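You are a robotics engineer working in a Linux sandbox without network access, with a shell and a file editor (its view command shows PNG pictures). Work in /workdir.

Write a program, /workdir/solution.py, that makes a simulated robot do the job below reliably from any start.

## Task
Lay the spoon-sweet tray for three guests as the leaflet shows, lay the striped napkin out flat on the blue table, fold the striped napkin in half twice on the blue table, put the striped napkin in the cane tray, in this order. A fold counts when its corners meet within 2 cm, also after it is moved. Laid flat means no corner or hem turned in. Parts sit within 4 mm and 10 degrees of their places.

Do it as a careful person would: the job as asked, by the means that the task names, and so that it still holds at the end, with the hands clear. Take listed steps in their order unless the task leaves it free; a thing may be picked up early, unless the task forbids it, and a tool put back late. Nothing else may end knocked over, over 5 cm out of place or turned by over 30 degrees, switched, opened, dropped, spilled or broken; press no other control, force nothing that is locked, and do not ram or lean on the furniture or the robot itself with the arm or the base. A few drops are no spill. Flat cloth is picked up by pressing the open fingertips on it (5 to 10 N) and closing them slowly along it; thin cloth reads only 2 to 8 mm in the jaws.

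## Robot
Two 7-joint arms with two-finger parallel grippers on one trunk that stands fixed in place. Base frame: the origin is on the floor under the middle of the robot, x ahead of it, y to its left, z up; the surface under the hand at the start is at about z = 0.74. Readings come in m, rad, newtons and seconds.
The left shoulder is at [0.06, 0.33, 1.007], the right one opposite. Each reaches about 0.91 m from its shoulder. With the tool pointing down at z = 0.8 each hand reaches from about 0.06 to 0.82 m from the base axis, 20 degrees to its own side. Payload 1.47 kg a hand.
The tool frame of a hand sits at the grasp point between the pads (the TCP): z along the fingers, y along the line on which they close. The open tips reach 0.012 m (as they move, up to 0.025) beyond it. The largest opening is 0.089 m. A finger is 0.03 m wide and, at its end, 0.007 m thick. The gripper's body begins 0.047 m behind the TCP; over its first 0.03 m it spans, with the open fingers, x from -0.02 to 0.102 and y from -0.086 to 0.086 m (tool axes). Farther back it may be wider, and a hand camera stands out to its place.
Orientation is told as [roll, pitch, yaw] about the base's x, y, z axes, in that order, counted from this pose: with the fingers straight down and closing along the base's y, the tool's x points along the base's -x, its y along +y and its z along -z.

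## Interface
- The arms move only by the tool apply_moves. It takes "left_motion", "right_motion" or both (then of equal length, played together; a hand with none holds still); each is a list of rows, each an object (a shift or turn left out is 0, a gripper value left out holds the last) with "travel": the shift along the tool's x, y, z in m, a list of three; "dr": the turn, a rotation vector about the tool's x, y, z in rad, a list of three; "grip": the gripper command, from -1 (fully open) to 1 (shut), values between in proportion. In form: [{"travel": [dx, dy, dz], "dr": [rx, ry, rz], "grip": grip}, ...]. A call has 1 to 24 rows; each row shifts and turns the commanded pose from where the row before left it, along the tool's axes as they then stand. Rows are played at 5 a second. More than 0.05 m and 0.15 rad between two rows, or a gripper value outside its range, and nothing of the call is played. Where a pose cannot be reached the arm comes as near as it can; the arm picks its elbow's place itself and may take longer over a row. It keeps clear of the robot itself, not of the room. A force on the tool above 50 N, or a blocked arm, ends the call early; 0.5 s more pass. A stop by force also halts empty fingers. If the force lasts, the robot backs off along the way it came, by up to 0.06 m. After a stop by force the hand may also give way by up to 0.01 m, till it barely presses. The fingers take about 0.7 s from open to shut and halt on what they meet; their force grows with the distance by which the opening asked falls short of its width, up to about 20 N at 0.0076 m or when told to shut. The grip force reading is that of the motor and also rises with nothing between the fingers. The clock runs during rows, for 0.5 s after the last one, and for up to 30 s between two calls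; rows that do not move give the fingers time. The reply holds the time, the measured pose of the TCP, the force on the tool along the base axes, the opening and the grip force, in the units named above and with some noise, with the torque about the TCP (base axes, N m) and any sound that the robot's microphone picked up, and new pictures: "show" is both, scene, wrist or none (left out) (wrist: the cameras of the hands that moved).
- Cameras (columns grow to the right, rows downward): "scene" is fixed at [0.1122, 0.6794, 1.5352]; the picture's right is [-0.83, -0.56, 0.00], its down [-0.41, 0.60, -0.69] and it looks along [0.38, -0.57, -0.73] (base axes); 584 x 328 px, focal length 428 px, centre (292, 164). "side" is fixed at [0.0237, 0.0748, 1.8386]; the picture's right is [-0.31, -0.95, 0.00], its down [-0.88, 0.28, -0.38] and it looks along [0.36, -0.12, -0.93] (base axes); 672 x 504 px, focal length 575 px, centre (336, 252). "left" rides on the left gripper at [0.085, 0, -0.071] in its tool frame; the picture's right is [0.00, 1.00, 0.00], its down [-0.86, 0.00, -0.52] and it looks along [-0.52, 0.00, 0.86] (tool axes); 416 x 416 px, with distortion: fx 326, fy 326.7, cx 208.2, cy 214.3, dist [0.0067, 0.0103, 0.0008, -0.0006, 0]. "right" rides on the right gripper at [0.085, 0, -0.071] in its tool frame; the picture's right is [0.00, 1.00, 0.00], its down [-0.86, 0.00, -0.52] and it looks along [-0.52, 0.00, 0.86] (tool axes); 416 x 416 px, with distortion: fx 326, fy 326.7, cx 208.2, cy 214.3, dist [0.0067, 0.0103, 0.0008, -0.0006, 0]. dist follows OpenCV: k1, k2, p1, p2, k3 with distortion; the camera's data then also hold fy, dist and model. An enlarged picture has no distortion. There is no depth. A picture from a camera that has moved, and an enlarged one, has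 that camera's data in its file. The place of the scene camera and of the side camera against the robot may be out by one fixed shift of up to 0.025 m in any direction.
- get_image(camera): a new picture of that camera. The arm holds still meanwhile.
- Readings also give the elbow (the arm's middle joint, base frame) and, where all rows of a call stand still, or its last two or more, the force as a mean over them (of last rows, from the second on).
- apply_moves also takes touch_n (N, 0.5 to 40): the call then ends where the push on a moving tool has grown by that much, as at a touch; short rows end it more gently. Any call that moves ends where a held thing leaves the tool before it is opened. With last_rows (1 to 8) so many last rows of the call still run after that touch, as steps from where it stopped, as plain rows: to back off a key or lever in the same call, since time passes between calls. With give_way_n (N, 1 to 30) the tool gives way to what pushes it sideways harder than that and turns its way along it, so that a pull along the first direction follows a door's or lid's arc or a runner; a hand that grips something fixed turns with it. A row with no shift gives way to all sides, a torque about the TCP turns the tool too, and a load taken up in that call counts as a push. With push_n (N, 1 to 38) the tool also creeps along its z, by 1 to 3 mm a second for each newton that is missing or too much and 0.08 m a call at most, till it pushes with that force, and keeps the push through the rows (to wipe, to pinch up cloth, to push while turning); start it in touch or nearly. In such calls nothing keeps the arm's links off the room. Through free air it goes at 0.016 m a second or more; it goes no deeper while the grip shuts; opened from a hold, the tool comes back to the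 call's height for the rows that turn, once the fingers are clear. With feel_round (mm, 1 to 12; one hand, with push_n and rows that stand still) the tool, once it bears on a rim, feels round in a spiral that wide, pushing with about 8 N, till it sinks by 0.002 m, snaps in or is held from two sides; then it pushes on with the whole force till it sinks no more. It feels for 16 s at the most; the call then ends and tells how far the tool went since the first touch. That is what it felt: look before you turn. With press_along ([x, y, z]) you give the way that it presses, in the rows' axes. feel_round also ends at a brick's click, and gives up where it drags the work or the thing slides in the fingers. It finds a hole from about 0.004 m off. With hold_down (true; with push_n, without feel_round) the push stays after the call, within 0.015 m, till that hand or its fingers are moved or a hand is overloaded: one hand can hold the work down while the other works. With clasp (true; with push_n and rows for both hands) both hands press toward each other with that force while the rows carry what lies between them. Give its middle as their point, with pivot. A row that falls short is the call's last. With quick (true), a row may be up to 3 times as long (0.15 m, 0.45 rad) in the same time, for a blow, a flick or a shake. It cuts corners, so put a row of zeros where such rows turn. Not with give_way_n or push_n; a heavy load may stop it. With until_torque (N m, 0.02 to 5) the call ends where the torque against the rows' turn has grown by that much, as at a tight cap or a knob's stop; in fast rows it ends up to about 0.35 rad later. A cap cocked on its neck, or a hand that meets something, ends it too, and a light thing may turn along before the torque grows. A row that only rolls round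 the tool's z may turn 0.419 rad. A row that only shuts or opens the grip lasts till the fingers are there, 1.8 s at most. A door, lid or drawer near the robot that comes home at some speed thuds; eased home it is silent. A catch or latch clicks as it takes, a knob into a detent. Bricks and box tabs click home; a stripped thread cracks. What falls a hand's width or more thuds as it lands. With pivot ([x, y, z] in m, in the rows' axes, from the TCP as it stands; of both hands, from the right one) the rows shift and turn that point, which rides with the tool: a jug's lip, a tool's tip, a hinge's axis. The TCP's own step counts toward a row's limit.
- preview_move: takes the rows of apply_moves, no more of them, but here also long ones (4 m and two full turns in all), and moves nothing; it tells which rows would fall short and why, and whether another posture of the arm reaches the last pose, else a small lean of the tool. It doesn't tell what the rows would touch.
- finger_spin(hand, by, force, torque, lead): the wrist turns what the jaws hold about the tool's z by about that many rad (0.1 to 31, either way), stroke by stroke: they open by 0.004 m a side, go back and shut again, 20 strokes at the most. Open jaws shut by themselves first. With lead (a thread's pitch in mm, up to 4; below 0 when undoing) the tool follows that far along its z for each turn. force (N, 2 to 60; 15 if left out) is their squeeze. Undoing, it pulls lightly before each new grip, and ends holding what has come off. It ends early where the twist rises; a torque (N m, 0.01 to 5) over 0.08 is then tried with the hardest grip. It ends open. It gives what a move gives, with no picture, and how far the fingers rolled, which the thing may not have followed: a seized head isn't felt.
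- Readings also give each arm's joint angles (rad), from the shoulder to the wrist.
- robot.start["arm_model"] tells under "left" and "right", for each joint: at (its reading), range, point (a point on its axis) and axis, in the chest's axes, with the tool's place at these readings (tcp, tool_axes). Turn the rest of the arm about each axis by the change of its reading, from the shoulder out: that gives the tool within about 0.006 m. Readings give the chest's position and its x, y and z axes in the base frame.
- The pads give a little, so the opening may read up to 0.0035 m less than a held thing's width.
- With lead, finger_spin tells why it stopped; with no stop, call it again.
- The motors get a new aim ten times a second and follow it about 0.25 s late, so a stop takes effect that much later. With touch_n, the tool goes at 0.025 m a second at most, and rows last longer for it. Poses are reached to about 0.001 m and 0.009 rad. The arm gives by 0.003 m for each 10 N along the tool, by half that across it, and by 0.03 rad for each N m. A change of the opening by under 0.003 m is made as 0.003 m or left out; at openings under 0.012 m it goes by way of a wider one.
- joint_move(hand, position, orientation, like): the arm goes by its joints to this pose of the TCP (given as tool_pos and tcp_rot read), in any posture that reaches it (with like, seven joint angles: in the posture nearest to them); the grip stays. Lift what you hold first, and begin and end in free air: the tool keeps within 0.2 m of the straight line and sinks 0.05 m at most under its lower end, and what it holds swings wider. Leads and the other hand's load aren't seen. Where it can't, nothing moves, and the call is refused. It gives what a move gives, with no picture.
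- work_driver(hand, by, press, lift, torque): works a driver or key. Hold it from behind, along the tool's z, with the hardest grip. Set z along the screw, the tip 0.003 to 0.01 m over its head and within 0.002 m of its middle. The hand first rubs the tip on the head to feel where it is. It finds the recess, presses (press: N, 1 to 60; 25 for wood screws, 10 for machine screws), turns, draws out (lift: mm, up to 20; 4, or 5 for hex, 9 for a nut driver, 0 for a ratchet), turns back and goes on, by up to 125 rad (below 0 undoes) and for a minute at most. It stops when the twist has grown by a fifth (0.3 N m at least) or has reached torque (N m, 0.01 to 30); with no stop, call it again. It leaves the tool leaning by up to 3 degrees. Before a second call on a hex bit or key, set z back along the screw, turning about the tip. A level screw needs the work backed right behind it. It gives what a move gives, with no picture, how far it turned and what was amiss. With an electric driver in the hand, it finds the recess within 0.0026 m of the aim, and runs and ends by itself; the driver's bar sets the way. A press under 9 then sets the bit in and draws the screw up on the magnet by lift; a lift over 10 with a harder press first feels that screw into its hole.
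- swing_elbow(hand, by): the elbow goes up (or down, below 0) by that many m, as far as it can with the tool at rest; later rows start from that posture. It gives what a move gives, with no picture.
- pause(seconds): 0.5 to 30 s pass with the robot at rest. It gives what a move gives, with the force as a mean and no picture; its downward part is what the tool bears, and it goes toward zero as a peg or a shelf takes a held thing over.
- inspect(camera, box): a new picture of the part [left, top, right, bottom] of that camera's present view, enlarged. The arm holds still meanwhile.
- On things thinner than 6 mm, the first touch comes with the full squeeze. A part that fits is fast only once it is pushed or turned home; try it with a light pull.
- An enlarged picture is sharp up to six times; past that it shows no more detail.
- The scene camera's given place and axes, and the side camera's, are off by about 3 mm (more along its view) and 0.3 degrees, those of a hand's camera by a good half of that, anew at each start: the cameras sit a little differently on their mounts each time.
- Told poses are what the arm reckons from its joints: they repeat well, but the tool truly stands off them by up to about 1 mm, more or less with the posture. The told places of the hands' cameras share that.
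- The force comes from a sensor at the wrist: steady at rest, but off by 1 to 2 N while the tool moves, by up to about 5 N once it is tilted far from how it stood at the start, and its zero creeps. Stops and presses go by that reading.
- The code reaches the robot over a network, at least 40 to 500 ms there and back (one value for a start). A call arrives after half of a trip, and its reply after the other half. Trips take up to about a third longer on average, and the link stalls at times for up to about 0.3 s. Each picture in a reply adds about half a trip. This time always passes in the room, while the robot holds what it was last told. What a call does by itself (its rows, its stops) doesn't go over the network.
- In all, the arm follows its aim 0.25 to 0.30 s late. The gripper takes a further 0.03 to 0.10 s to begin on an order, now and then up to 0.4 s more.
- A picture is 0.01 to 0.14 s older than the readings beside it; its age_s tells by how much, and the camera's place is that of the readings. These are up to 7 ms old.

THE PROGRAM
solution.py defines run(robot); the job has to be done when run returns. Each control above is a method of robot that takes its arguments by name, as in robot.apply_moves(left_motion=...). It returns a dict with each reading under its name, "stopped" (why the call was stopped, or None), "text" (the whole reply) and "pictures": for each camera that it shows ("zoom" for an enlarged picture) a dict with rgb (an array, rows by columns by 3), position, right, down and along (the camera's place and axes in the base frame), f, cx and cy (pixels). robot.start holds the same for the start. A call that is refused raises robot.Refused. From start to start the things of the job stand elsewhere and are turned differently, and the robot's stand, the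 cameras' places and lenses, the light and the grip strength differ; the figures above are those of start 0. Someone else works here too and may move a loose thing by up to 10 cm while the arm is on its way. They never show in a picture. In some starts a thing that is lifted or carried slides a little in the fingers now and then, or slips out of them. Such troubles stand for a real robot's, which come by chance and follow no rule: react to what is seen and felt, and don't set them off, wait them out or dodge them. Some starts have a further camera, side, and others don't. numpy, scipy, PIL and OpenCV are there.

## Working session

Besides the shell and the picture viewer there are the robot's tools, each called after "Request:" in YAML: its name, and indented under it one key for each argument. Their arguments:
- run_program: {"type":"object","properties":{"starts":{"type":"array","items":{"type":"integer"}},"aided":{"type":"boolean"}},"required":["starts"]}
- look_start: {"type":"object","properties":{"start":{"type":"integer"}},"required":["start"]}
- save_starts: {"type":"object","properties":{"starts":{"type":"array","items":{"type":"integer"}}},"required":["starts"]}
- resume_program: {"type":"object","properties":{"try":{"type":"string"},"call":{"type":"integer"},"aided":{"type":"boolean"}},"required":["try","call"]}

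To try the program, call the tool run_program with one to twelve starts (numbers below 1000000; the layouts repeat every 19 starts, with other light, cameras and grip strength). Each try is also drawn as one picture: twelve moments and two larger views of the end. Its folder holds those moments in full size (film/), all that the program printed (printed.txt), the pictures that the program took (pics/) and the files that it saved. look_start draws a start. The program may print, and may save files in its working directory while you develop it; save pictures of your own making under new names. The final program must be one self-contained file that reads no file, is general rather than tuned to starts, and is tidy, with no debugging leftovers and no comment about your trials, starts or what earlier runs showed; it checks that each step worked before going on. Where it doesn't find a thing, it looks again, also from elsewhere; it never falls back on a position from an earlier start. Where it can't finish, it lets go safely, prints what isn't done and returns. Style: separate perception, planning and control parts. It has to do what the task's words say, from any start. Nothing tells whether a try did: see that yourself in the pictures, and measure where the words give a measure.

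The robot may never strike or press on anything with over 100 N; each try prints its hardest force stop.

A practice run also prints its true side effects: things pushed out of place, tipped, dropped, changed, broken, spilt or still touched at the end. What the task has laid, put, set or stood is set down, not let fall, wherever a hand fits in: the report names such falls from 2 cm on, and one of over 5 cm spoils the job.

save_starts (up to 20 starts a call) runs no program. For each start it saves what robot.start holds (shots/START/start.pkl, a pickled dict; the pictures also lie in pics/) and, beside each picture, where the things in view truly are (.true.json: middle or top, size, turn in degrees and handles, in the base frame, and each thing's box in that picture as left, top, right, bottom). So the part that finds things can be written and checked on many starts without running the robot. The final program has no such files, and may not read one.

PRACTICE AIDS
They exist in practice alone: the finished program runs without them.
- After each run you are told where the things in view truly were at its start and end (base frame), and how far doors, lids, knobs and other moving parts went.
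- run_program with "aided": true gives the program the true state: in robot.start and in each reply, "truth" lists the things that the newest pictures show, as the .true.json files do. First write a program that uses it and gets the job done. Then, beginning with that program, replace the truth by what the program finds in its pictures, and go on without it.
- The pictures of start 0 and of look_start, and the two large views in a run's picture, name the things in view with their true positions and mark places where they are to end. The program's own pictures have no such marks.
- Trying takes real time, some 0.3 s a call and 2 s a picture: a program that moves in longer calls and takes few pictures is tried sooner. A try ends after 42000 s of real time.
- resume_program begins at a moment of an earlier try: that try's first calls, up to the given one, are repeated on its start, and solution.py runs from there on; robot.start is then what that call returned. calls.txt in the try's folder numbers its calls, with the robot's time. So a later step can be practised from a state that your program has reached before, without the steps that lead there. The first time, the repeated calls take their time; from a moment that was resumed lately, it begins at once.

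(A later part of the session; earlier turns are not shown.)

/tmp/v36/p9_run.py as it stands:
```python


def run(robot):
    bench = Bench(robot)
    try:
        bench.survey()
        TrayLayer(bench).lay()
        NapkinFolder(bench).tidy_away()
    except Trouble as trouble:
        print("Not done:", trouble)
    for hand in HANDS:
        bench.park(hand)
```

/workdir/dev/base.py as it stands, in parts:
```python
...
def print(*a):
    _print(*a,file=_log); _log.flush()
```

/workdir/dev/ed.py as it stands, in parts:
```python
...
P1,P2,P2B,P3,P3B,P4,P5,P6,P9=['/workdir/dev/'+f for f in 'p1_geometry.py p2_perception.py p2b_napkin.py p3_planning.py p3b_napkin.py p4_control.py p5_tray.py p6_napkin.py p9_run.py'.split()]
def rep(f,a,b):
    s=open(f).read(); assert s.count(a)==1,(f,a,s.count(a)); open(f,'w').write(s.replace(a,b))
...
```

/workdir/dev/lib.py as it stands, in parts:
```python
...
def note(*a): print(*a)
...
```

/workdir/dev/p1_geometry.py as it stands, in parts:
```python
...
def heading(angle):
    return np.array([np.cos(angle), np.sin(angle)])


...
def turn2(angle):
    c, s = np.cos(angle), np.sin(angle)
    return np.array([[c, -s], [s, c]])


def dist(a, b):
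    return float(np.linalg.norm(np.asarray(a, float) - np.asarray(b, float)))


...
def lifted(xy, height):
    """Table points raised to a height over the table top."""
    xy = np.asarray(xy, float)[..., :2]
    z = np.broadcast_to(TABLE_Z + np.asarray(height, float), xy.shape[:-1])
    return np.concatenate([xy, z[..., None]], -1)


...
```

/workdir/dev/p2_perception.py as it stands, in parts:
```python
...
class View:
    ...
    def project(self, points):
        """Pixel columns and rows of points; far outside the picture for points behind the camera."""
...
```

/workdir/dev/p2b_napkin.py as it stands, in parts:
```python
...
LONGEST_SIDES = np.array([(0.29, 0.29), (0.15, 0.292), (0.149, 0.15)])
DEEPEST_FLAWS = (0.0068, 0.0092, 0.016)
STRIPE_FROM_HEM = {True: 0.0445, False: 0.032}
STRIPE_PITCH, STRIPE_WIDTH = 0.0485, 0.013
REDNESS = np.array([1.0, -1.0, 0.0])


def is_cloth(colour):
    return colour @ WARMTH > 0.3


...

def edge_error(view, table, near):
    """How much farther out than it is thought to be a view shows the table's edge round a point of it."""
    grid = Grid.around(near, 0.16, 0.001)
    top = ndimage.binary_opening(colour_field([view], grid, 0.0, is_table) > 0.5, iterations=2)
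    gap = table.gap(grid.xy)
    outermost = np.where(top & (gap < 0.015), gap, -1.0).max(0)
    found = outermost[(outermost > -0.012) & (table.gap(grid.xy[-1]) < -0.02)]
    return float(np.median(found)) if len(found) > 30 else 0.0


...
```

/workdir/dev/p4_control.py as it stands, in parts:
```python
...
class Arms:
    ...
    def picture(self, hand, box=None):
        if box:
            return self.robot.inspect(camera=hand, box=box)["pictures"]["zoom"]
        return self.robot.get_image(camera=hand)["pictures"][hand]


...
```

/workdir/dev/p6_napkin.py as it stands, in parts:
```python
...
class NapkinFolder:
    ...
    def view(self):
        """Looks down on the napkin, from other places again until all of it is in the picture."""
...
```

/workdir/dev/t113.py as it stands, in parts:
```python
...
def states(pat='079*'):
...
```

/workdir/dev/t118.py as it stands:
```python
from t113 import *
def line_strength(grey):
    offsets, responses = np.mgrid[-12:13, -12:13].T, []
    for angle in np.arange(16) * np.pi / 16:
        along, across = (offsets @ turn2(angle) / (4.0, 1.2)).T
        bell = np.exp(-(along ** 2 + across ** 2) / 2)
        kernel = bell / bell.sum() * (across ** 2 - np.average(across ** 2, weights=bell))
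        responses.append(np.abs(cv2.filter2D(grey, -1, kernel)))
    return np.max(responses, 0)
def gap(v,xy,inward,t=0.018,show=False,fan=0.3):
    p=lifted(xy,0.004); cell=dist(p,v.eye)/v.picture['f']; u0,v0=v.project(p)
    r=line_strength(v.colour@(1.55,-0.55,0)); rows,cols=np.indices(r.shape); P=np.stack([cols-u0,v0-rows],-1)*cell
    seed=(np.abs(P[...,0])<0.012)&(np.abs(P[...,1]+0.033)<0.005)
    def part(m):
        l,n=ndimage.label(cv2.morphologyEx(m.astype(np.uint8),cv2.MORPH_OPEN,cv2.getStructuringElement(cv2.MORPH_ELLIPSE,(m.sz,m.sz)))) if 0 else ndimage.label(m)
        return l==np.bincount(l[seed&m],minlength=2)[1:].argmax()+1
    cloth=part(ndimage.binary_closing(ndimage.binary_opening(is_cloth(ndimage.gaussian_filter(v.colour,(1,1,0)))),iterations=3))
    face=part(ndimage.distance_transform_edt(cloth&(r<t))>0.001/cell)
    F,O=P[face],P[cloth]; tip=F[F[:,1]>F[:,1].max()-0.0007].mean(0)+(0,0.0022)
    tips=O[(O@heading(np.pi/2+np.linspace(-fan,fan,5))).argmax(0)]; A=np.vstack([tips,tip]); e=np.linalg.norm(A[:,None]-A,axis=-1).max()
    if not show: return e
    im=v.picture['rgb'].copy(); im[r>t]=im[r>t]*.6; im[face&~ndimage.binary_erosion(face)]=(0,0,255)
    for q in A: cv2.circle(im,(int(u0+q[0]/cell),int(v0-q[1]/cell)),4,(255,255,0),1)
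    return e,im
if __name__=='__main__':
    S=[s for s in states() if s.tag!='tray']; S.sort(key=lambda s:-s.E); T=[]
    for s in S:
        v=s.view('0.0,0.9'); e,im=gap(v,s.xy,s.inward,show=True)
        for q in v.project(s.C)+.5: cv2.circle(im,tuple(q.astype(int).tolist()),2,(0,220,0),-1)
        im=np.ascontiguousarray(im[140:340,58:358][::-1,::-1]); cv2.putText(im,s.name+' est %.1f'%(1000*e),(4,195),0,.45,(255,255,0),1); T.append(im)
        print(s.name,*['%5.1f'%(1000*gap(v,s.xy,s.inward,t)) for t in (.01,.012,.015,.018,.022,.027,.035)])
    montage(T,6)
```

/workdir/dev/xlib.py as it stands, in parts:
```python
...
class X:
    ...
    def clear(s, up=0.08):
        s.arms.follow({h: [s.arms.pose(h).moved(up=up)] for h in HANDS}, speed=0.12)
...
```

```bash
cd /workdir/dev && cat t113.py xq.py xv.py mock.py t112.py build.py; sed -n 1,168p p1_geometry.py
```

```text
# close-ups of run 079
import re
from lib import *
from t103 import mount_of
class St: pass
def states(pat='079*'):
    out=[]
    for d in sorted(glob.glob('/workdir/runs/'+pat)):
        m=mount_of(d)
        for l in open(d+'/log.txt'):
            w=l.split()
            if w[0]=='SNAP' and w[1]=='view': top=int(w[2])
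            if w[0]=='SMOOTH': sm=' '.join(w[2:])
            if w[0]=='CLOSE':
                s=St(); s.d,s.tag,s.xy,s.inward,s.top,s.sm,s.m=d,w[1],np.array([float(w[2]),float(w[3])]),float(w[4]),top,sm,m; s.V={}
                for a in w[6:]:
                    k=re.match(r'(\d+)\((.*)\)',a)
                    if k: s.V[k[2]]=int(k[1])
                s.view=lambda k,s=s: load(f'{s.d}/c{s.V[k]:03d}.pkl',s.m) if k in s.V else None
                s.C=np.array([t for t in s.view(next(iter(s.V))).truth if t['name']=='striped napkin'][0]['own_corners']); s.E=1000*max(dist(a,b) for a in s.C for b in s.C)
                s.name='%s %s%d E%.0f'%(d[-3:],s.tag[:2],top,s.E); out.append(s)
    return out
def tile(s,k,size=250,dots=True):
    v=s.view(k)
    if v is None: return np.zeros((size,size,3),np.uint8)
    im=v.picture['rgb']; f=size/im.shape[0]; im=cv2.resize(im,(size,size),interpolation=cv2.INTER_AREA)
    if dots:
        for q in (v.project(s.C)+.5)*f: cv2.circle(im,tuple(q.astype(int).tolist()),1,(0,170,0),-1)
    cv2.putText(im,s.name+' '+k,(4,14),0,.42,(0,0,160),1); return im
if __name__=='__main__':
    S=[s for s in states() if s.tag!='tray']; S.sort(key=lambda s:-s.E); print(S[0].V.keys(),S[0].view('0.0,0.1').picture['rgb'].shape)
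    montage([tile(s,k) for s in (S[0],S[2],S[3],S[5],S[6],S[7],S[-1]) for k in ('0.0,0.1','0.0,0.9','0.8,0.9','0.0,1.3','0.8,1.3','3.1,1.3','2.4,1.3')],7)
LIMIT = 60 * 60
TrayLayer.lay = lambda self: None
TrayLayer.straighten_forks = lambda self: None
Q = np.pi / 4
FULL = [(0, 0.1), (0, 0.5), (0, 0.9), (Q, 0.9), (Q, 1.3), (0, 1.3), (-0.4, 1.3), (-0.6, 0.9), (-3 * Q, 1.3), (4 * Q, 1.3), (3 * Q, 1.3)]
def true_corners(F):
    t = [t for t in F.arms.robot.truth or [] if t['name'] == 'striped napkin']
    return np.array(t[0]['own_corners']) if t else None
def true_E(F):
    C = true_corners(F); return 0.0 if C is None else max(dist(u, v) for u in C for v in C)
def close_ups(F, tag, xy, inward, wanted, floor=0.0):
    body, got = hand_points(MAX_OPENING), []
    for aside, slant in wanted:
        pose = viewing_pose(lifted(xy + 0.012 * heading(inward), floor + 0.006), 0.22, inward + aside, slant)
        low = (pose.p + body @ pose.R.T)[:, 2].min() - TABLE_Z
        room, clear = room_alone('right', pose), clearance([pose], body, F.scene.solids())[0]
        if room < 0.005 or clear < 0.008 or low < 0.025: got.append('skip(%.1f,%.1f)' % (aside, slant)); continue
        F.bench.travel('right', pose, MAX_OPENING)
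        if dist(F.arms.pose('right').p, pose.p) > 0.012: got.append('short(%.1f,%.1f)' % (aside, slant)); continue
        F.bench.look('right', [208 - 66, 214 - 66, 208 + 66, 214 + 66]); got.append('%d(%.1f,%.1f)' % (F.arms.robot.n, aside, slant))
    note('CLOSE', tag, '%.4f %.4f %.3f' % (*xy, inward), 'E%.0f' % (1000 * true_E(F)), *got)
    F.arms.go('right', F.arms.pose('right').moved(up=0.06))
_neat = NapkinFolder.is_neat
def _neat2(self, cloth):
    ok = _neat(self, cloth); corner = corner_handle(cloth, self.spines)
    close_ups(self, 'twice', corner.xy, corner.inward, FULL)
    if true_E(self) > 0.0125:
        flaw = Flaw(corner.xy, -heading(corner.inward), 0.01); wipe = plan_wipe(flaw, self.scene.solids())
        if wipe.margin > 0:
            self.wipe(None, flaw, wipe); self.wiped = []
            fresh = self.view(); cloth.__dict__.update(fresh.__dict__); ok = _neat(self, cloth); corner = corner_handle(cloth, self.spines)
            close_ups(self, 'wiped', corner.xy, corner.inward, FULL)
    return ok
NapkinFolder.is_neat = _neat2
_stow = NapkinFolder.stow
def _stow2(self, cloth):
    if _time.time() - _T0 > 47 * 60:
        _stow(self, cloth); C = true_corners(self)
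        if C is not None: close_ups(self, 'tray', C.mean(0)[:2], bearing(self.scene.basket.xy - C.mean(0)[:2]), [(0, 0.1), (0, 0.5), (0, 0.8), (2 * Q, 1.0), (-2 * Q, 1.0), (4 * Q, 1.1)], 0.005)
        return
    note('ALL DONE'); self.nearly_flat = 0; self.give_up_folds(cloth); raise Setback('again')
NapkinFolder.stow = _stow2
_give = NapkinFolder.give_up_folds
def _give2(self, cloth):
    twice = len(self.spines) == 2
    try: _give(self, cloth)
    finally: self.stalls = 3 * twice
NapkinFolder.give_up_folds = _give2
# whole-job testbed with truth logging (works unaided too)
def truth_of(robot, name): return [t for t in robot.truth or [] if t['name'] == name and 'centre' in t]
AIDED = lambda r: bool(r.start.get('truth'))
def forks(self, tag):
    r = self.arms.robot
    if not AIDED(r): return
    r.get_image(camera='scene'); tr = truth_of(r, 'serving tray')
    if not tr: return note('FORKS', tag, 'unseen')
    T = Thing(TRAY, np.array(tr[0]['centre'][:2]), np.radians(tr[0]['yaw']))
    note('FORKS', tag, T.xy, sorted(('x%.0f y%.1f yaw%.0f tilt%d' % (*(1000 * (T.inward(t['centre']) - RACK_AT)), wrap(t['yaw'] - tr[0]['yaw'], 180), t['tilt'])) for t in truth_of(r, 'sweet fork') if T.gap(t['centre']) < 0 and t['centre'][2] < 0.815))
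def tell(F, tag, fresh=True):
    r = F.arms.robot
    if not AIDED(r): return
    if fresh: r.get_image(camera='right')
    t = [t for t in r.truth or [] if t['name'] == 'striped napkin']
    if not t: return note('SNAP', tag, r.n, 'unseen')
    C = np.array(t[0]['own_corners']); p = F.arms.pose('right'); w = F.arms.opening('right'); D = (C - p.p) @ p.R - (0, w / 2, tip_length(w))
    note('SNAP', tag, r.n, '|'.join('%4.0f %4.0f %4.0f' % tuple(-1000 * d[::-1]) for d in D) if fresh else '', 'E%.0f' % (1000 * max(dist(u, v) for u in C for v in C)), 'w%.1f' % (1000 * w))
_wuf, _view, _lay, _stowed = NapkinFolder.work_upper_finger, NapkinFolder.view, NapkinFolder.lay_in_basket, lies_stowed
def _w(self, opening, rows):
    _wuf(self, opening, rows)
    if not opening: tell(self, 'shut%d' % len(self.spines))
def _timed_view(self):
    if _time.time() - _T0 > LIMIT + 600 * bool(self.spines): raise Trouble('time')
    return _view(self)
_F = []
def lies_stowed(view, scene):
    ok = _stowed(view, scene); tell(_F[0], 'laid %s' % ok, False); return ok
NapkinFolder.work_upper_finger, NapkinFolder.view = _w, _timed_view
_tidy, _straight = NapkinFolder.tidy_away, TrayLayer.straighten_forks
def _tidy2(self):
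    _F.append(self); r = self.arms.robot; note('TRAY DONE', r.n, 'edge', near_edge(self.scene.table, -0.2)); r.tag = 'cloth'
    try: _tidy(self); note('NAPKIN DONE', _time.time() - _T0)
    except Trouble as t: note('TROUBLE', t); raise
def _straight2(self):
    _straight(self); forks(self, 'end')
NapkinFolder.tidy_away, TrayLayer.straighten_forks = _tidy2, _straight2
# kinematic stand-in, only to catch exceptions
import sys; sys.path.insert(0,'/workdir/dev')
from t5 import *
import lib
class Mock:
    class Refused(Exception): pass
    def __init__(s,v):
        s.start=dict(v.picture['readings']); s.r=dict(s.start); s.v=v; s.n=0; s.floor=0.026; s.held=0.002; s.calls=[]
    def put(s,h,p,R):
        s.r[h+'_tool_pos']=list(p); s.r[h+'_tcp_rot']=list(Rotation.from_matrix(R@TOOL_DOWN).as_euler('xyz'))
        P=Pose.from_axes(p,R,0); j=list(s.r[h+'_joint angles']); j[6]=(arm_posture(h,P)[2]-np.pi)*SIDE[h]; j[2]=0; s.r[h+'_joint angles']=j
    def apply_moves(s,touch_n=None,**kw):
        s.n+=1; s.r=dict(s.r,stopped=None,text=''); L=set()
        for h in HANDS:
            rows=kw.get(h+'_motion')
            if rows is None: continue
            assert 1<=len(rows)<=24; L.add(len(rows))
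            p=np.array(s.r[h+'_tool_pos']); R=Rotation.from_euler('xyz',s.r[h+'_tcp_rot']).as_matrix()@TOOL_DOWN
            for r in rows:
                t=np.array(r.get('travel',[0,0,0])); d=np.array(r.get('dr',[0,0,0.])); assert np.linalg.norm(t)<=0.05 and np.linalg.norm(d)<=0.15 and abs(r.get('grip',0))<=1 and len(t)==3,r
                p=p+R@t; R=R@rotation(d)
                if 'grip' in r: s.r[h+'_width']=max((1-r['grip'])/2*MAX_OPENING,s.held); s.r[h+'_grip_force']=20*(r['grip']>0.95)
                if touch_n and p[2]-TABLE_Z<s.floor: p[2]=TABLE_Z+s.floor; s.r['stopped']='as was asked'; break
            s.put(h,p,R); s.calls.append((h,Pose.from_axes(p,R,0),reach_margin(h,Pose.from_axes(p,R,0))))
        assert len(L)==1
        return s.r
    def get_image(s,camera): return {'pictures':{camera:s.v.picture}}
    def pause(s,**k): return s.r
    swing_elbow=joint_move=pause
def setup(d,n):
    for l in open(d+'/log.txt'):
        if l.startswith('SITE'): x=[float(a) for a in re.findall(r'-?\d+\.\d*',l)]; site=Thing(NAPKIN,np.array(x[:2]),x[2])
    v=load(f'{d}/c{n:03d}.pkl'); t=[t for t in v.truth if t['name']=='striped napkin'][0]
    S=scene_of(d); S.loose=[]; S.seated=[(k,p) for k in (JAR,GLASS,DISH) for p in POCKETS[k.name]]; S.forks_in_block=[]; S.forks_in_rack=list(SLOTS)
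    O=[q for q in S.solids() if q is not S.basket]; pv=plan_pivot(site,O); S.basket.xy=S.basket.xy+plan_shift(S.basket,site,pv,S.table,O)
    B=Bench(Mock(v)); B.scene=S; F=NapkinFolder(B,lambda:None); F.basket_home=S.basket.xy+0.1; F.basket_aside=S.basket.xy.copy(); F.site=site; F.pivot=pv; F.spine=0.0; c=Cloth([v],Grid.around(t['centre'][:2],0.28,0.001),S); F.view=lambda:c
    return F,c
def attempt(f,*a):
    try: return f(*a)
    except (Setback,Trouble) as e: print(f.__name__,type(e).__name__,e)
if __name__=='__main__':
    d='/workdir/runs/031_start160'
    F,c=setup(d,486); F.flatten(c)
    F,c=setup(d,347); F.flatten(c); F.flatten(c)
    for i in range(3): F.flatten(c)
    F.turn(c,3.0,F.site.xy)
    F,c=setup('/workdir/runs/045_start247',652); F.flatten(c); F.flatten(c)
    F,c=setup(d,401); F.fold(c); print(F.spines)
    F,c=setup(d,416); F.spines=[0.0]; F.give_up_folds(c); F.last_share=1; F.flatten(c)
    F,c=setup(d,416); F.spines=[1.57]; attempt(F.fold_across,c)
    F.spines=[1.57]; F.push_out=lambda cloth,h: replace(h(cloth),xy=scooping_place(F.scene.table)-0.026*heading(SCOOP_YAW),inward=SCOOP_YAW); attempt(F.fold_across,c); print(F.spines,min(m for h,p,m in F.arms.robot.calls))
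    F.find_basket=lambda: F.bench.look('right'); F.arms.robot.held=0.004; F.scene.refresh=lambda *a,**k: True
    c2=setup(d,431)[1]; F.view=lambda:c2; attempt(F.stow,c2)
    F.spines=[0,1.57]; F.arms.robot.held=0.0; attempt(F.stow,c2)
    F.arms.robot.held=0.004; g=F.fetch.__globals__; _s=g['stripes_in']; g['stripes_in']=lambda v,s: Thing(NAPKIN,s.basket.xy); attempt(F.fetch); g['stripes_in']=_s
    attempt(F.slide_basket,F.scene.basket.xy+0.05)
    F.bench.calibrated=set(HANDS); F.plan_room(); attempt(F.make_room); print('ok')
# mock check of xq.py on the twice-folded states of run 076
from mock import *
import time as _time
g=NapkinFolder.view.__globals__; g.update(_time=_time,_T0=_time.time()); exec(open('xq.py').read(),g)
Mock.inspect=lambda s,camera,box:{'pictures':{'zoom':s.v.picture}}
for s,n in ((323,188),(330,253),(331,242),(335,132),(341,666),(343,590),(345,220),(357,414),(358,146),(370,459),(371,254),(372,188)):
    F,c=setup('/workdir/runs/076_start%d'%s,n)[:2]; F.arms.robot.truth=c.view.truth if hasattr(c.view,'truth') else None
    F.spines=[SCOOP_YAW-np.pi/2,SCOOP_YAW+np.pi]; print(s,near_edge(F.scene.table,-.2)[0],c.view.picture['cx'],c.view.picture['cy']); F.is_neat(c)
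import sys,glob,re
args=sys.argv[1:]
src=''.join(open(f).read() for f in sorted(glob.glob('/workdir/dev/p[0-9]*.py'),key=lambda f:f.replace('_','0')))
if 'final' in args:
    src=re.sub(r'(?m)^\s*note\(.*\)\n','',src)
else:
    for a in args: src+='\n'+open(a).read()
    src+=open('/workdir/dev/debug.py').read()
open('/workdir/solution.py','w').write(src)
compile(src,'solution.py','exec')
"""Lays the spoon-sweet tray, then spreads, folds and stows the striped napkin."""
import copy
import itertools
from dataclasses import dataclass, field, replace

import cv2
import numpy as np
from scipy import ndimage, optimize
from scipy.spatial.transform import Rotation

# ======================================================================================
# Geometry
# ======================================================================================

TABLE_Z = 0.74
HANDS = ("left", "right")
SIDE = {"left": 1, "right": -1}
SHOULDER = {"left": np.array([0.06, 0.33, 1.007]), "right": np.array([0.06, -0.33, 1.007])}
STAND_FRONT, STAND_END = 0.162, -0.465
TOOL_DOWN = np.diag([-1.0, 1.0, -1.0])
CAMERA_AT = np.array([0.085, 0.0, -0.071])
CAMERA_PITCH = 0.543
MAX_OPENING = 0.0887
UP = np.array([0.0, 0.0, 1.0])


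class Trouble(Exception):
    """A step that cannot be completed."""


def wrap(angle, period=2 * np.pi):
    return (angle + period / 2) % period - period / 2


def unit(v):
    v = np.asarray(v, float)
    return v / max(np.linalg.norm(v), 1e-12)


def heading(angle):
    return np.array([np.cos(angle), np.sin(angle)])


def bearing(v):
    return float(np.arctan2(v[1], v[0]))


def turn2(angle):
    c, s = np.cos(angle), np.sin(angle)
    return np.array([[c, -s], [s, c]])


def dist(a, b):
    return float(np.linalg.norm(np.asarray(a, float) - np.asarray(b, float)))


def patch(xs, ys):
    return np.array(list(itertools.product(np.atleast_1d(xs), np.atleast_1d(ys))))


def lifted(xy, height):
    """Table points raised to a height over the table top."""
    xy = np.asarray(xy, float)[..., :2]
    z = np.broadcast_to(TABLE_Z + np.asarray(height, float), xy.shape[:-1])
    return np.concatenate([xy, z[..., None]], -1)


def rotation(vector):
    return cv2.Rodrigues(np.asarray(vector, float))[0]


class Pose:
    """A tool pose: place, turn about the vertical, and the way the fingers lean from straight down."""

    def __init__(self, p, yaw=0.0, lean=(0.0, 0.0)):
        self.p, self.yaw, self.lean = np.array(p, float), float(yaw), np.array(lean, float)
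        self.R = rotation([self.lean[1], -self.lean[0], 0.0]) @ rotation([0.0, 0.0, self.yaw]) @ TOOL_DOWN

    @staticmethod
    def from_axes(p, R, near_yaw):
        z = R[:, 2]
        lean = unit(z[:2]) * np.arctan2(np.hypot(z[0], z[1]), -z[2])
        upright = rotation([lean[1], -lean[0], 0.0]).T @ R @ TOOL_DOWN
        return Pose(p, near_yaw + wrap(bearing(upright[:, 0]) - near_yaw), lean)

    @property
    def xy(self):
        return self.p[:2]

    @property
    def height(self):
        return self.p[2] - TABLE_Z

    def at(self, p):
        return Pose(p, self.yaw, self.lean)

    def moved(self, xy=(0.0, 0.0), up=0.0):
        return self.at(self.p + [xy[0], xy[1], up])

    def at_height(self, height):
        return self.at(lifted(self.p, height))

    def mix(self, other, t):
        return Pose(self.p + (other.p - self.p) * t, self.yaw + (other.yaw - self.yaw) * t,
                    self.lean + (other.lean - self.lean) * t)


def arm_links(hand, pose):
    """With the elbow up: the wrist's place from the shoulder, and the ways of the forearm and of the link after it."""
    z = pose.R[:, 2]
    flange = pose.p - 0.247 * z - SHOULDER[hand]
    out = unit([flange[0], flange[1], 0.0])
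    link = unit(out - (out @ z) * z)
    for _ in range(4):
        wrist = flange - 0.076 * link
        span = np.linalg.norm(wrist)
        ahead = wrist / span
        upward = unit(UP - ahead[2] * ahead)
        dip = np.arccos(np.clip((0.3512 ** 2 + span ** 2 - 0.2977 ** 2) / (2 * 0.3512 * span), -1, 1)) + 0.2225
        forearm = np.cos(dip) * ahead - np.sin(dip) * upward
        link = unit(forearm - (forearm @ z) * z)
    return wrist, forearm, link


def arm_posture(hand, pose):
    """The distance from shoulder to wrist, the wrist's bend, and the tool's turn on the wrist."""
    wrist, forearm, link = arm_links(hand, pose)
    bend = np.arccos(np.clip(forearm @ pose.R[:, 2], -1, 1)) * np.sign(link[:2] @ wrist[:2])
    turn = np.arctan2(link @ -pose.R[:, 1], link @ -pose.R[:, 0]) % (2 * np.pi)
    return np.linalg.norm(wrist), bend, turn


def arms_apart(poses):
    """The room between the two arms, from the shoulders to the hands' cameras."""
    points, radii = [], np.array([0.115, 0.1, 0.09] + [0.055] * 7 + [0.05, 0.045, 0.025])
    for hand in HANDS:
        pose, (wrist, forearm, _) = poses[hand], arm_links(hand, poses[hand])
        points.append(np.vstack([SHOULDER[hand] + np.outer((0.0, 0.33, 0.66), wrist - 0.28 * forearm),
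                                 SHOULDER[hand] + wrist - np.outer((0.28, 0.21, 0.14, 0.07, 0.0), forearm),
                                 pose.p - np.outer((0.247, 0.18, 0.12, 0.07), pose.R[:, 2]), pose.p + pose.R @ CAMERA_AT]))
    return (np.linalg.norm(points[0][:, None] - points[1], axis=-1) - radii[:, None] - radii).min()


def reach_margin(hand, pose):
    """Positive where the arm takes the pose with room to spare; roughly in metres."""
    span, bend, turn = arm_posture(hand, pose)
    return min(0.638 - span, span - 0.165, 0.1 * (bend - 0.2), 0.1 * (np.pi - 0.2 - abs(turn - np.pi)))


def wound(hand, pose):
    """The same pose, with its yaw counted on the branch that the wrist's last joint can follow."""
    ahead = bearing(pose.p - 0.2 * pose.R[:, 2] - SHOULDER[hand])
    near = ahead + arm_posture(hand, pose)[2]
    return Pose(pose.p, near + wrap(pose.yaw - near), pose.lean)


def viewing_pose(target, distance, yaw, slant, row=0.0):
    """The tool pose whose camera sees a point from that distance, `slant` off the vertical toward `yaw`,
    `row` rad above the picture's middle."""
    pose = Pose([0, 0, 0], yaw, heading(yaw) * (slant + row - CAMERA_PITCH))
    sight = np.append(heading(yaw) * np.sin(slant), -np.cos(slant))
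    return pose.at(np.asarray(target, float) - distance * sight - pose.R @ CAMERA_AT)


def tip_length(opening):
    """How far the fingertips reach beyond the TCP."""
    return float(np.interp(opening, [0.0, 0.02, 0.04, 0.05, 0.062, 0.075, MAX_OPENING],
                           [0.0248, 0.025, 0.024, 0.0228, 0.0208, 0.0175, 0.012]))
```

```bash
cd /workdir/dev && cat p3_planning.py; cat ed.py; cat p9_run.py
```

```text
# ======================================================================================
# Planning
# ======================================================================================

PARKED = {"left": Pose([0.25, 0.62, 1.10], 4.1), "right": Pose([0.25, -0.62, 1.10], 2.2)}
EASY_REACH = {"left": np.array([0.46, 0.25]), "right": np.array([0.46, -0.25])}
SHARED_REACH = np.array([0.35, 0.15])
SURVEY_SPOTS = {"left": [(0.38, 0.32), (0.38, 0.08), (0.62, 0.08), (0.84, 0.14), (0.62, 0.32), (0.62, 0.55), (0.38, 0.55)],
                "right": [(0.38, -0.45), (0.62, -0.45), (0.62, -0.18), (0.38, -0.18)]}
TILTS = (0.0, -0.2, 0.2, -0.4, 0.4, -0.55)
TILT_COST = 5.0


@dataclass
class Grip:
    """How a kind is held: its width, the room left on each side before and after, and how high the fingertips are."""
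    width: float
    room_before: float
    room_after: float
    tips_at: float

    def opening(self, room):
        return self.width + 2 * room

    def holds(self, opening):
        return abs(opening - self.width + 0.0015) < 0.004


GRIPS = {"jar": Grip(0.049, 0.008, 0.004, 0.032), "glass": Grip(0.0475, 0.008, 0.004, 0.047),
         "dish": Grip(0.058, 0.007, 0.003, 0.018), "fork": Grip(0.0105, 0.01, 0.007, 0.072),
         "fallen jar": Grip(0.049, 0.012, 0.006, 0.009), "fallen glass": Grip(0.045, 0.016, 0.006, 0.009)}
RIGHTING_LEANS = (0.95, -0.6)


def hand_points(opening):
    """Points on the outside of fingers, gripper, camera and wrist, in the tool's frame."""
    tip = tip_length(opening)
    points = [(x, side * min(opening / 2 + out, 0.086), tip - back) for side in (-1, 1) for x in (-0.015, 0, 0.015)
              for out, back in ((0, 0), (0.007, 0), (0.013, 0.01), (0.013, 0.025), (0.014, 0.04),
                                (0.022, 0.052), (0.034, 0.064), (0.048, 0.078))]
    points += [(x, y, -0.047) for x in (-0.022, 0, 0.022) for y in np.linspace(-0.05, 0.05, 5)]
    points += [(x, y, z) for x, z in ((-0.046, -0.07), (0.068, -0.06), (0.09, -0.052), (0.103, -0.075))
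               for y in (-0.018, 0, 0.018)]
    points += [(*(0.055 * heading(angle)), z) for angle in np.arange(8) * np.pi / 4 for z in (-0.11, -0.17, -0.24)]
    return np.array(points)


def clearance(poses, body, solids):
    """For each pose, the least distance from points that ride with the tool to the solids."""
    points = np.array([pose.p + body @ pose.R.T for pose in poses])
    least = np.full(len(poses), 1.0)
    for solid in solids:
        if solid.gap(np.array([pose.xy for pose in poses])).min() > 0.2:
            continue
        gap, over = solid.gap(points), points[..., 2] - TABLE_Z - solid.lift - solid.kind.height
        apart = np.hypot(np.maximum(gap, 0), np.maximum(over, 0)) + np.minimum(np.maximum(gap, over), 0)
        least = np.minimum(least, apart.min(1))
    return least


def apart_from(solids, thing):
    """The solids without the thing itself, what it stands on, and the forks in its row."""
    return [solid for solid in solids if solid.gap(thing.xy) > (0.05 if solid.kind is thing.kind is FORK else 0)]


def room_alone(hand, pose):
    """The margin of a pose that one hand takes while the other is parked."""
    margin = reach_margin(hand, pose)
    return min(margin, arms_apart({**PARKED, hand: pose}) - 0.036) if margin > 0 and SIDE[hand] * pose.p[1] < 0 else margin


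def grasp_pose(thing, yaw, tilt):
    grip = GRIPS[thing.kind.name]
    rise = (tip_length(grip.width) if abs(tilt) < 0.3 or grip.tips_at < 0.02 else 0.018) * np.cos(tilt)
    rise += 0.015 * abs(np.sin(tilt)) * (grip.tips_at < 0.02)
    return Pose(lifted(thing.xy, thing.lift + grip.tips_at + rise), yaw, heading(yaw) * tilt)


def best_grasp(hand, thing, tilt, room, solids):
    """The cheapest way to have the open jaws around a thing, and its cost."""
    yaws = thing.yaw + np.arange(0, 2 * np.pi, np.pi if thing.kind.period else np.pi / 36)
    poses = [grasp_pose(thing, yaw, tilt) for yaw in yaws]
    reach = np.array([min(room_alone(hand, pose), room_alone(hand, pose.moved(up=0.11))) for pose in poses])
    clear = clearance(poses, hand_points(GRIPS[thing.kind.name].opening(room)), apart_from(solids, thing))
    twist = np.array([abs(arm_posture(hand, pose)[2] - np.pi) for pose in poses])
    in_row = [solid.xy - thing.xy for solid in solids if solid.kind is thing.kind is FORK and dist(solid.xy, thing.xy) < 0.06]
    hidden = np.array([any(offset @ heading(yaw) < -0.01 for offset in in_row) for yaw in yaws])
    cost = (2e4 * np.maximum(0.015 - clear, 0) ** 2 + 50 * (clear < 0.001) + 40 * np.maximum(0.03 - reach, 0)
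            + 1000 * (reach < 0) + 0.1 * twist + TILT_COST * abs(tilt) + 2 * hidden)
    return poses[cost.argmin()], cost.min()


@dataclass
class Transfer:
    hand: str
    tilt: float
    pick: Pose
    place: Pose
    cost: float


def plan_transfer(part, goal, solids, hands=HANDS):
    """Chooses the hand, its tilt, and how it stands at a part and at the part's goal."""
    grip, plans = GRIPS[part.kind.name], []
    for tilt in TILTS:
        if plans and min(plan.cost for plan in plans) < 2 * TILT_COST * abs(tilt):
            continue
        for hand in hands:
            pick, pick_cost = best_grasp(hand, part, tilt, grip.room_before, solids)
            place, place_cost = best_grasp(hand, goal, tilt, grip.room_after, apart_from(solids, part))
            plans.append(Transfer(hand, tilt, pick, place, pick_cost + place_cost + 0.3 * (hand == "right")))
    return min(plans, key=lambda plan: plan.cost)


def plan_route(hand, start, goal, body, solids, margin=0.02):
    """Poses that lead up, across and down, no higher than the things in between ask for."""
    goal = wound(hand, goal)
    count = int(max(dist(start.xy, goal.xy) / 0.02, abs(goal.yaw - start.yaw) / 0.2)) + 2
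    line = [start.mix(goal, t) for t in np.linspace(0, 1, count)]
    nearest = min(0.26, *(dist(pose.xy, SHOULDER[hand][:2]) for pose in (start, goal)))
    for i, pose in enumerate(line):
        out = pose.xy - SHOULDER[hand][:2]
        line[i] = pose.moved(unit(out) * max(nearest - np.linalg.norm(out), 0))
    height = min(start.height, goal.height)
    while height < 0.36 and clearance([pose.at_height(height) for pose in line], body, solids).min() < margin:
        height += 0.01
    first, last = max(start.height, height), max(goal.height, height)
    across = [line[i].at_height(first + (last - first) * i / (count - 1)) for i in (*range(0, count - 1, 6), count - 1)]
    return across + [goal]


def bare_spot(near, radius, scene):
    """The nearest place on the table with nothing within a radius."""
    spots = near + patch(*[np.arange(-0.4, 0.4, 0.01)] * 2)
    room = np.min([-scene.table.gap(spots), np.linalg.norm(spots - scene.napkin, axis=1) - 0.14,
                   *(solid.gap(spots) for solid in scene.solids())], 0)
    return spots[(np.linalg.norm(spots - near, axis=1) + 100 * np.maximum(radius - room, 0)).argmin()]


def righting_poses(part, way, top_ahead):
    """The pose that grips a fallen part near its top, and the one that holds it upright from there.
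    The part lies along a way; the hand's camera is on that side and dips the less of the two turns."""
    first, last = RIGHTING_LEANS[::-1] if top_ahead else RIGHTING_LEANS
    xy = part.xy + heading(way) * (part.kind.half[0] - 0.02) * (1 if top_ahead else -1)
    return (Pose(lifted(xy, 0.032), way + np.pi, first * heading(way)),
            Pose(lifted(xy, 2 * part.kind.half[0] - 0.02), way + np.pi, last * heading(way)))


def righting_place(part, scene):
    """The hand that can best stand a fallen part up, and how the part has to lie for that: across the arm."""
    solids, body, options = [solid for solid in scene.solids() if solid is not part], hand_points(0.07), []
    for hand, angle, radius in itertools.product(HANDS, np.arange(-1.0, 1.3, 0.08), np.arange(0.36, 0.62, 0.03)):
        xy = SHOULDER[hand][:2] + radius * heading(angle)
        free = min(-scene.table.gap(xy) - 0.07, dist(xy, scene.napkin) - 0.17, *(solid.gap(xy) - 0.05 for solid in solids))
        for swing in (-1.5, -1.1, 1.1, 1.5) if free > -0.04 else ():
            place = Thing(part.kind, xy, angle + swing)
            poses = [*righting_poses(place, place.yaw, True), *righting_poses(place, place.yaw, False)]
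            room = min(0.02, free + 0.01, *(room_alone(hand, pose) for pose in poses), clearance(poses, body, solids).min())
            options.append((room - 0.02 * dist(xy, part.xy), hand, place))
    if not options:
        raise Trouble("there is no room to stand a fallen part up")
    return max(options, key=lambda option: option[0])[1:]


def survey_pose(hand, spot, slant):
    out = spot - SHOULDER[hand][:2]
    return viewing_pose(lifted(spot, 0), 0.47, bearing(out) + np.pi, slant - 2 * max(np.linalg.norm(out) - 0.62, 0), 0.08)


def calibration_poses(hand, tray, solids):
    """Upright poses over the tray, at two heights and turned both ways."""
    out = tray.xy - SHOULDER[hand][:2]
    for radius, low in itertools.product(np.arange(np.clip(np.linalg.norm(out), 0.31, 0.68), 0.3, -0.01), (0.11, 0.15, 0.19)):
        spot = SHOULDER[hand][:2] + unit(out) * radius
        poses = [Pose(lifted(spot, low + rise), bearing(out) + turn * np.pi)
                 for turn, rise in ((0.5, 0.13), (0.5, 0.0), (1.0, 0.0), (1.5, 0.0), (1.5, 0.13))]
        if (min(reach_margin(hand, pose) for pose in poses) > 0.01
                and clearance(poses, hand_points(MAX_OPENING), solids).min() > 0.015):
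            break
    return poses

def sub(f,a,b,n=1):
    f='/workdir/dev/'+f; s=open(f).read(); assert s.count(a)>=1,(f,a); open(f,'w').write(s.replace(a,b) if n==0 else s.replace(a,b,n))
def cut(f,a,b,new):
    f='/workdir/dev/'+f; s=open(f).read(); i=s.index(a); j=s.index(b,i) if b else len(s); open(f,'w').write(s[:i]+new+s[j:])
P1,P2,P2B,P3,P3B,P4,P5,P6,P9=['/workdir/dev/'+f for f in 'p1_geometry.py p2_perception.py p2b_napkin.py p3_planning.py p3b_napkin.py p4_control.py p5_tray.py p6_napkin.py p9_run.py'.split()]
def rep(f,a,b):
    s=open(f).read(); assert s.count(a)==1,(f,a,s.count(a)); open(f,'w').write(s.replace(a,b))
def between(f,a,b,new):
    s=open(f).read(); i=s.index(a); j=s.index(b,i) if b else len(s); open(f,'w').write(s[:i]+new+s[j:])


def run(robot):
    bench, steps = Bench(robot), ["the tray is not laid", "the napkin is not laid flat, folded and stowed"]
    try:
        bench.survey()
        tray = TrayLayer(bench)
        tray.lay()
        steps.pop(0)
        NapkinFolder(bench, tray.straighten_forks).tidy_away()
        tray.straighten_forks()
    except (Trouble, robot.Refused) as trouble:
        print(f"Not done: {', and '.join(steps)} ({trouble}).")
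    finally:
        bench.stand_down()
```

```bash
cd /workdir/dev && cat > e1.py <<'EOF'
from ed import *
rep(P2B,'''DEEPEST_FLAWS = (0.0068, 0.0092, 0.016)
''','''DEEPEST_FLAWS = (0.0068, 0.0092, 0.016)
WIDEST_GAP = 0.0135
''')
rep(P2B,'''REDNESS = np.array([1.0, -1.0, 0.0])
''','''REDNESS = np.array([1.0, -1.0, 0.0])
WITHOUT_STRIPES = np.array([1.55, -0.55, 0.0])
''')
rep(P2B,'''def edge_error(view, table, near):''','''def line_strength(grey):
    """How strongly a thin line of any direction runs through each pixel."""
    offsets, responses = np.mgrid[-12:13, -12:13].T, []
    for angle in np.arange(16) * np.pi / 16:
        along, across = (offsets @ turn2(angle) / (4.0, 1.2)).T
        bell = np.exp(-(along ** 2 + across ** 2) / 2)
        responses.append(cv2.filter2D(grey, -1, bell / bell.sum() * (across ** 2 - np.average(across ** 2, weights=bell))))
    return np.abs(responses).max(0)


def corner_gap(view, corner):
    """How far apart the layers end at the folded napkin's open corner, which points upward in a close view:
    the top layer's face reaches up to the first hem, and the others jut out beyond that."""
    target = lifted(corner, 0.004)
    cell = dist(target, view.eye) / view.picture["f"]
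    places = (np.indices(view.clear.shape[::-1]).T - view.project(target)) * (cell, -cell)
    well_inside = (np.abs(places - (0.0, -0.033)) < (0.012, 0.005)).all(-1)

    def main_part(mask):
        labels, _ = ndimage.label(mask)
        return labels == np.bincount(labels[well_inside], minlength=2)[1:].argmax() + 1

    warm = is_cloth(ndimage.gaussian_filter(view.colour, (1, 1, 0))) & (view.clear > 0)
    cloth = main_part(ndimage.binary_closing(ndimage.binary_opening(warm), iterations=3))
    strength = line_strength(view.colour @ WITHOUT_STRIPES)
    plain = cloth & (strength < 0.015)
    note('GRAIN %.4f' % np.median(strength[well_inside]))
    face, outline = places[main_part(ndimage.distance_transform_edt(plain) * cell > 0.001)], places[cloth]
    if len(face) == 0:
        return np.inf
    tips = [face[face[:, 1] > face[:, 1].max() - 0.0007].mean(0) + (0.0, 0.0022),
            *outline[(outline @ heading(np.pi / 2 + np.linspace(-0.25, 0.25, 5))).argmax(0)]]
    return max(dist(a, b) for a, b in itertools.combinations(tips, 2))


def edge_error(view, table, near):''')
EOF
PYTHONPATH=. python e1.py; cat lib.py | head -60; cat > t119.py <<'EOF'
from t113 import *
import t118
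S=[s for s in states() if s.tag!='tray']; S.sort(key=lambda s:-s.E)
for s in S:
    v=s.view('0.0,0.9'); r=line_strength(v.colour@WITHOUT_STRIPES)
    print(s.name,s.sm,'%.1f %.1f'%(1000*corner_gap(v,s.xy),1000*t118.gap(v,s.xy,s.inward,0.015)),'grain %.4f'%np.median(r[is_cloth(v.colour)]))
EOF
OMP_NUM_THREADS=1 python t119.py
```

```text
import glob,pickle,sys,os
_src=''.join(open(f).read() for f in sorted(glob.glob('/workdir/dev/p[0-9]*.py'),key=lambda f:f.replace('_','0')))
def note(*a): print(*a)
exec(compile(_src,'src','exec'))
np.set_printoptions(precision=4,suppress=True,linewidth=200)
def load(f,mount=np.zeros(6)):
    p=pickle.load(open(f,'rb')); h=p['camera']
    class R: start=p['readings']
    A=Arms(R); v=View(p,h,A.pose(h),A.opening(h),mount); v.file=f; v.truth=p['truth']; return v
def views(d,mount=np.zeros(6)): return [load(f,mount) for f in sorted(glob.glob(f'/workdir/runs/{d}/c*.pkl'))]
def known(V,name):
    o={}
    for v in V:
        for t in v.truth or []:
            if t['name']==name and 'centre' in t: o[tuple(t['centre'])]=t
    return list(o.values())
def montage(T,cols,out='/workdir/v/a.png'):
    T=list(T)
    while len(T)%cols: T.append(T[0]*0)
    cv2.imwrite(out,np.vstack([np.hstack(T[i:i+cols]) for i in range(0,len(T),cols)])[...,::-1])
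def plane(v,o,a,b,ha,hb,res,step=0.01,grid=0.3):
    S,T=np.meshgrid(np.arange(-ha,ha,res),np.arange(hb,-hb,-res))
    uv=v.project(np.array(o)+S[...,None]*np.array(a)+T[...,None]*np.array(b)).astype(np.float32)
    im=cv2.remap(v.picture['rgb'],uv,None,cv2.INTER_CUBIC); ov=im.copy()
    for k in range(-40,41):
        u=int(round((k*step+ha)/res)); w=int(round((hb-k*step)/res)); col=(255,0,0) if k==0 else (255,255,0) if k%5==0 else (255,255,255)
        cv2.line(ov,(u,0),(u,5000),col,1); cv2.line(ov,(0,w),(5000,w),col,1)
    return cv2.addWeighted(im,1-grid,ov,grid,0)
def overlay(v,things,scale=1.0,label=''):
    im=v.picture['rgb'].copy(); im[v.clear==0]=(im[v.clear==0]*0.6+(0,0,60)).astype(np.uint8); im=cv2.resize(im,None,fx=scale,fy=scale,interpolation=cv2.INTER_CUBIC if scale>=1 else cv2.INTER_AREA)
    for t in things:
        (pts,nrm,h,rays),n=sight_edges(v,t,0.002); r=misfit(v,(pts,nrm,h,rays),t)
        for e in t.kind.edges:
            P=t.outward(e.points); N=e.normals@turn2(t.yaw).T; H=t.lift+e.height
            for u in v.project(lifted(P,H)): cv2.circle(im,tuple(((u+0.5)*scale).astype(int).tolist()),1,(255,0,0),-1)
        for u,a in zip(v.project(lifted(t.outward(pts),h+t.lift)),r): cv2.circle(im,tuple(((u+0.5)*scale).astype(int).tolist()),1,(0,255,0) if abs(a)<1.5 else (255,255,0),-1)
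    cv2.putText(im,v.file.split('/')[-1][:-4]+' '+label,(4,14),0,0.45,(255,255,0),1)
    return im
def refreshes(d,pat='*'):
    out=[]
    for f in sorted(glob.glob(f'/workdir/runs/{d}/f[0-9]*_{pat}.pk')):
        r=pickle.load(open(f,'rb')); v=load(f'/workdir/runs/{d}/c{r["n"]:03d}.pkl'); v.eye,v.axes=r['eye'],r['axes']
        m=copy.copy(v); m.clear=np.unpackbits(r['clear'])[:416*416].reshape(416,416); r['v'],r['m']=v,m; r['chain']=v.picture['chain']; out.append(r)
    return out
KINDS={k.name:k for k in (TRAY,JAR,GLASS,DISH,BLOCK,BASKET)}
GRAIN 0.0037
362 tw480 E31 0.0009 shade -0.18 0.07 22.0 22.0 grain 0.0045
GRAIN 0.0035
362 wi510 E26 0.0005 shade -0.19 0.05 22.2 22.2 grain 0.0043
GRAIN 0.0034
362 tw304 E21 0.0001 shade -0.12 0.10 21.2 21.2 grain 0.0039
GRAIN 0.0033
372 tw245 E20 0.0000 shade -0.13 0.00 17.1 17.1 grain 0.0042
GRAIN 0.0037
362 wi335 E18 0.0001 shade -0.10 0.11 16.8 16.8 grain 0.0039
GRAIN 0.0033
323 tw558 E17 0.0010 shade -0.06 0.00 13.3 13.3 grain 0.0034
GRAIN 0.0041
331 tw511 E17 0.0639 shade -0.02 0.08 11.9 11.9 grain 0.0058
GRAIN 0.0032
345 tw156 E17 0.0000 shade -0.00 0.09 4.4 4.4 grain 0.0036
GRAIN 0.0047
331 wi542 E16 0.0618 shade -0.01 0.08 11.4 11.4 grain 0.0056
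GRAIN 0.0033
323 wi589 E16 0.0007 shade -0.07 0.00 11.4 13.1 grain 0.0033
GRAIN 0.0032
345 wi187 E16 0.0000 shade -0.00 0.09 4.5 4.5 grain 0.0036
GRAIN 0.0033
371 tw203 E16 0.0002 shade -0.07 0.05 16.1 16.1 grain 0.0040
GRAIN 0.0031
372 wi276 E15 0.0000 shade -0.11 0.01 12.4 12.4 grain 0.0038
GRAIN 0.0055
331 wi230 E15 0.1108 shade -0.14 0.08 4.5 4.5 grain 0.0054
GRAIN 0.0032
323 tw152 E15 0.0001 shade -0.02 0.01 4.8 4.8 grain 0.0031
GRAIN 0.0029
323 wi183 E15 0.0002 shade -0.02 0.02 3.7 3.7 grain 0.0028
GRAIN 0.0035
323 wi399 E15 0.0009 shade -0.10 0.03 14.3 14.3 grain 0.0033
GRAIN 0.0032
323 tw368 E14 0.0004 shade -0.12 0.02 13.6 13.6 grain 0.0033
GRAIN 0.0040
330 tw440 E14 0.0000 shade -0.07 0.04 14.1 14.1 grain 0.0044
GRAIN 0.0032
371 wi234 E14 0.0001 shade -0.04 0.05 14.5 14.5 grain 0.0038
GRAIN 0.0036
366 tw225 E13 0.0002 shade -0.05 0.06 13.8 13.8 grain 0.0043
GRAIN 0.0034
372 tw524 E13 0.0000 shade -0.10 0.01 11.6 11.6 grain 0.0041
GRAIN 0.0035
345 tw499 E13 0.0001 shade -0.05 0.06 12.3 12.3 grain 0.0040
GRAIN 0.0049
331 tw198 E13 0.1130 shade -0.12 0.11 6.2 6.2 grain 0.0059
GRAIN 0.0039
365 tw270 E13 0.0005 shade -0.05 0.07 10.6 10.6 grain 0.0042
GRAIN 0.0035
345 tw368 E12 0.0010 shade -0.03 0.08 6.2 6.2 grain 0.0037
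GRAIN 0.0039
365 wi301 E12 0.0007 shade -0.03 0.08 10.2 10.2 grain 0.0041
GRAIN 0.0034
372 wi555 E11 0.0002 shade -0.11 0.00 10.3 10.3 grain 0.0039
GRAIN 0.0039
370 tw268 E11 0.0000 shade -0.09 0.05 9.4 9.4 grain 0.0048
GRAIN 0.0041
365 tw534 E11 0.0001 shade -0.05 0.08 5.0 5.0 grain 0.0040
GRAIN 0.0036
366 wi254 E11 0.0001 shade -0.03 0.05 11.4 11.4 grain 0.0041
GRAIN 0.0034
345 wi530 E11 0.0003 shade -0.04 0.07 11.2 11.2 grain 0.0039
GRAIN 0.0030
330 tw162 E10 0.0000 shade -0.07 0.07 8.9 8.9 grain 0.0036
GRAIN 0.0063
335 tw409 E10 0.1230 shade -0.18 0.09 3.7 3.7 grain 0.0054
GRAIN 0.0060
358 tw180 E10 0.1771 shade -0.11 0.09 8.7 8.7 grain 0.0064
GRAIN 0.0045
358 tw441 E9 0.0001 shade -0.04 0.07 9.0 9.0 grain 0.0045
GRAIN 0.0046
330 wi472 E9 0.0000 shade -0.07 0.06 9.7 9.7 grain 0.0046
GRAIN 0.0042
335 tw250 E9 0.0000 shade -0.12 0.04 9.8 35.2 grain 0.0046
GRAIN 0.0039
366 tw412 E9 0.0000 shade -0.04 0.06 8.9 8.9 grain 0.0042
```

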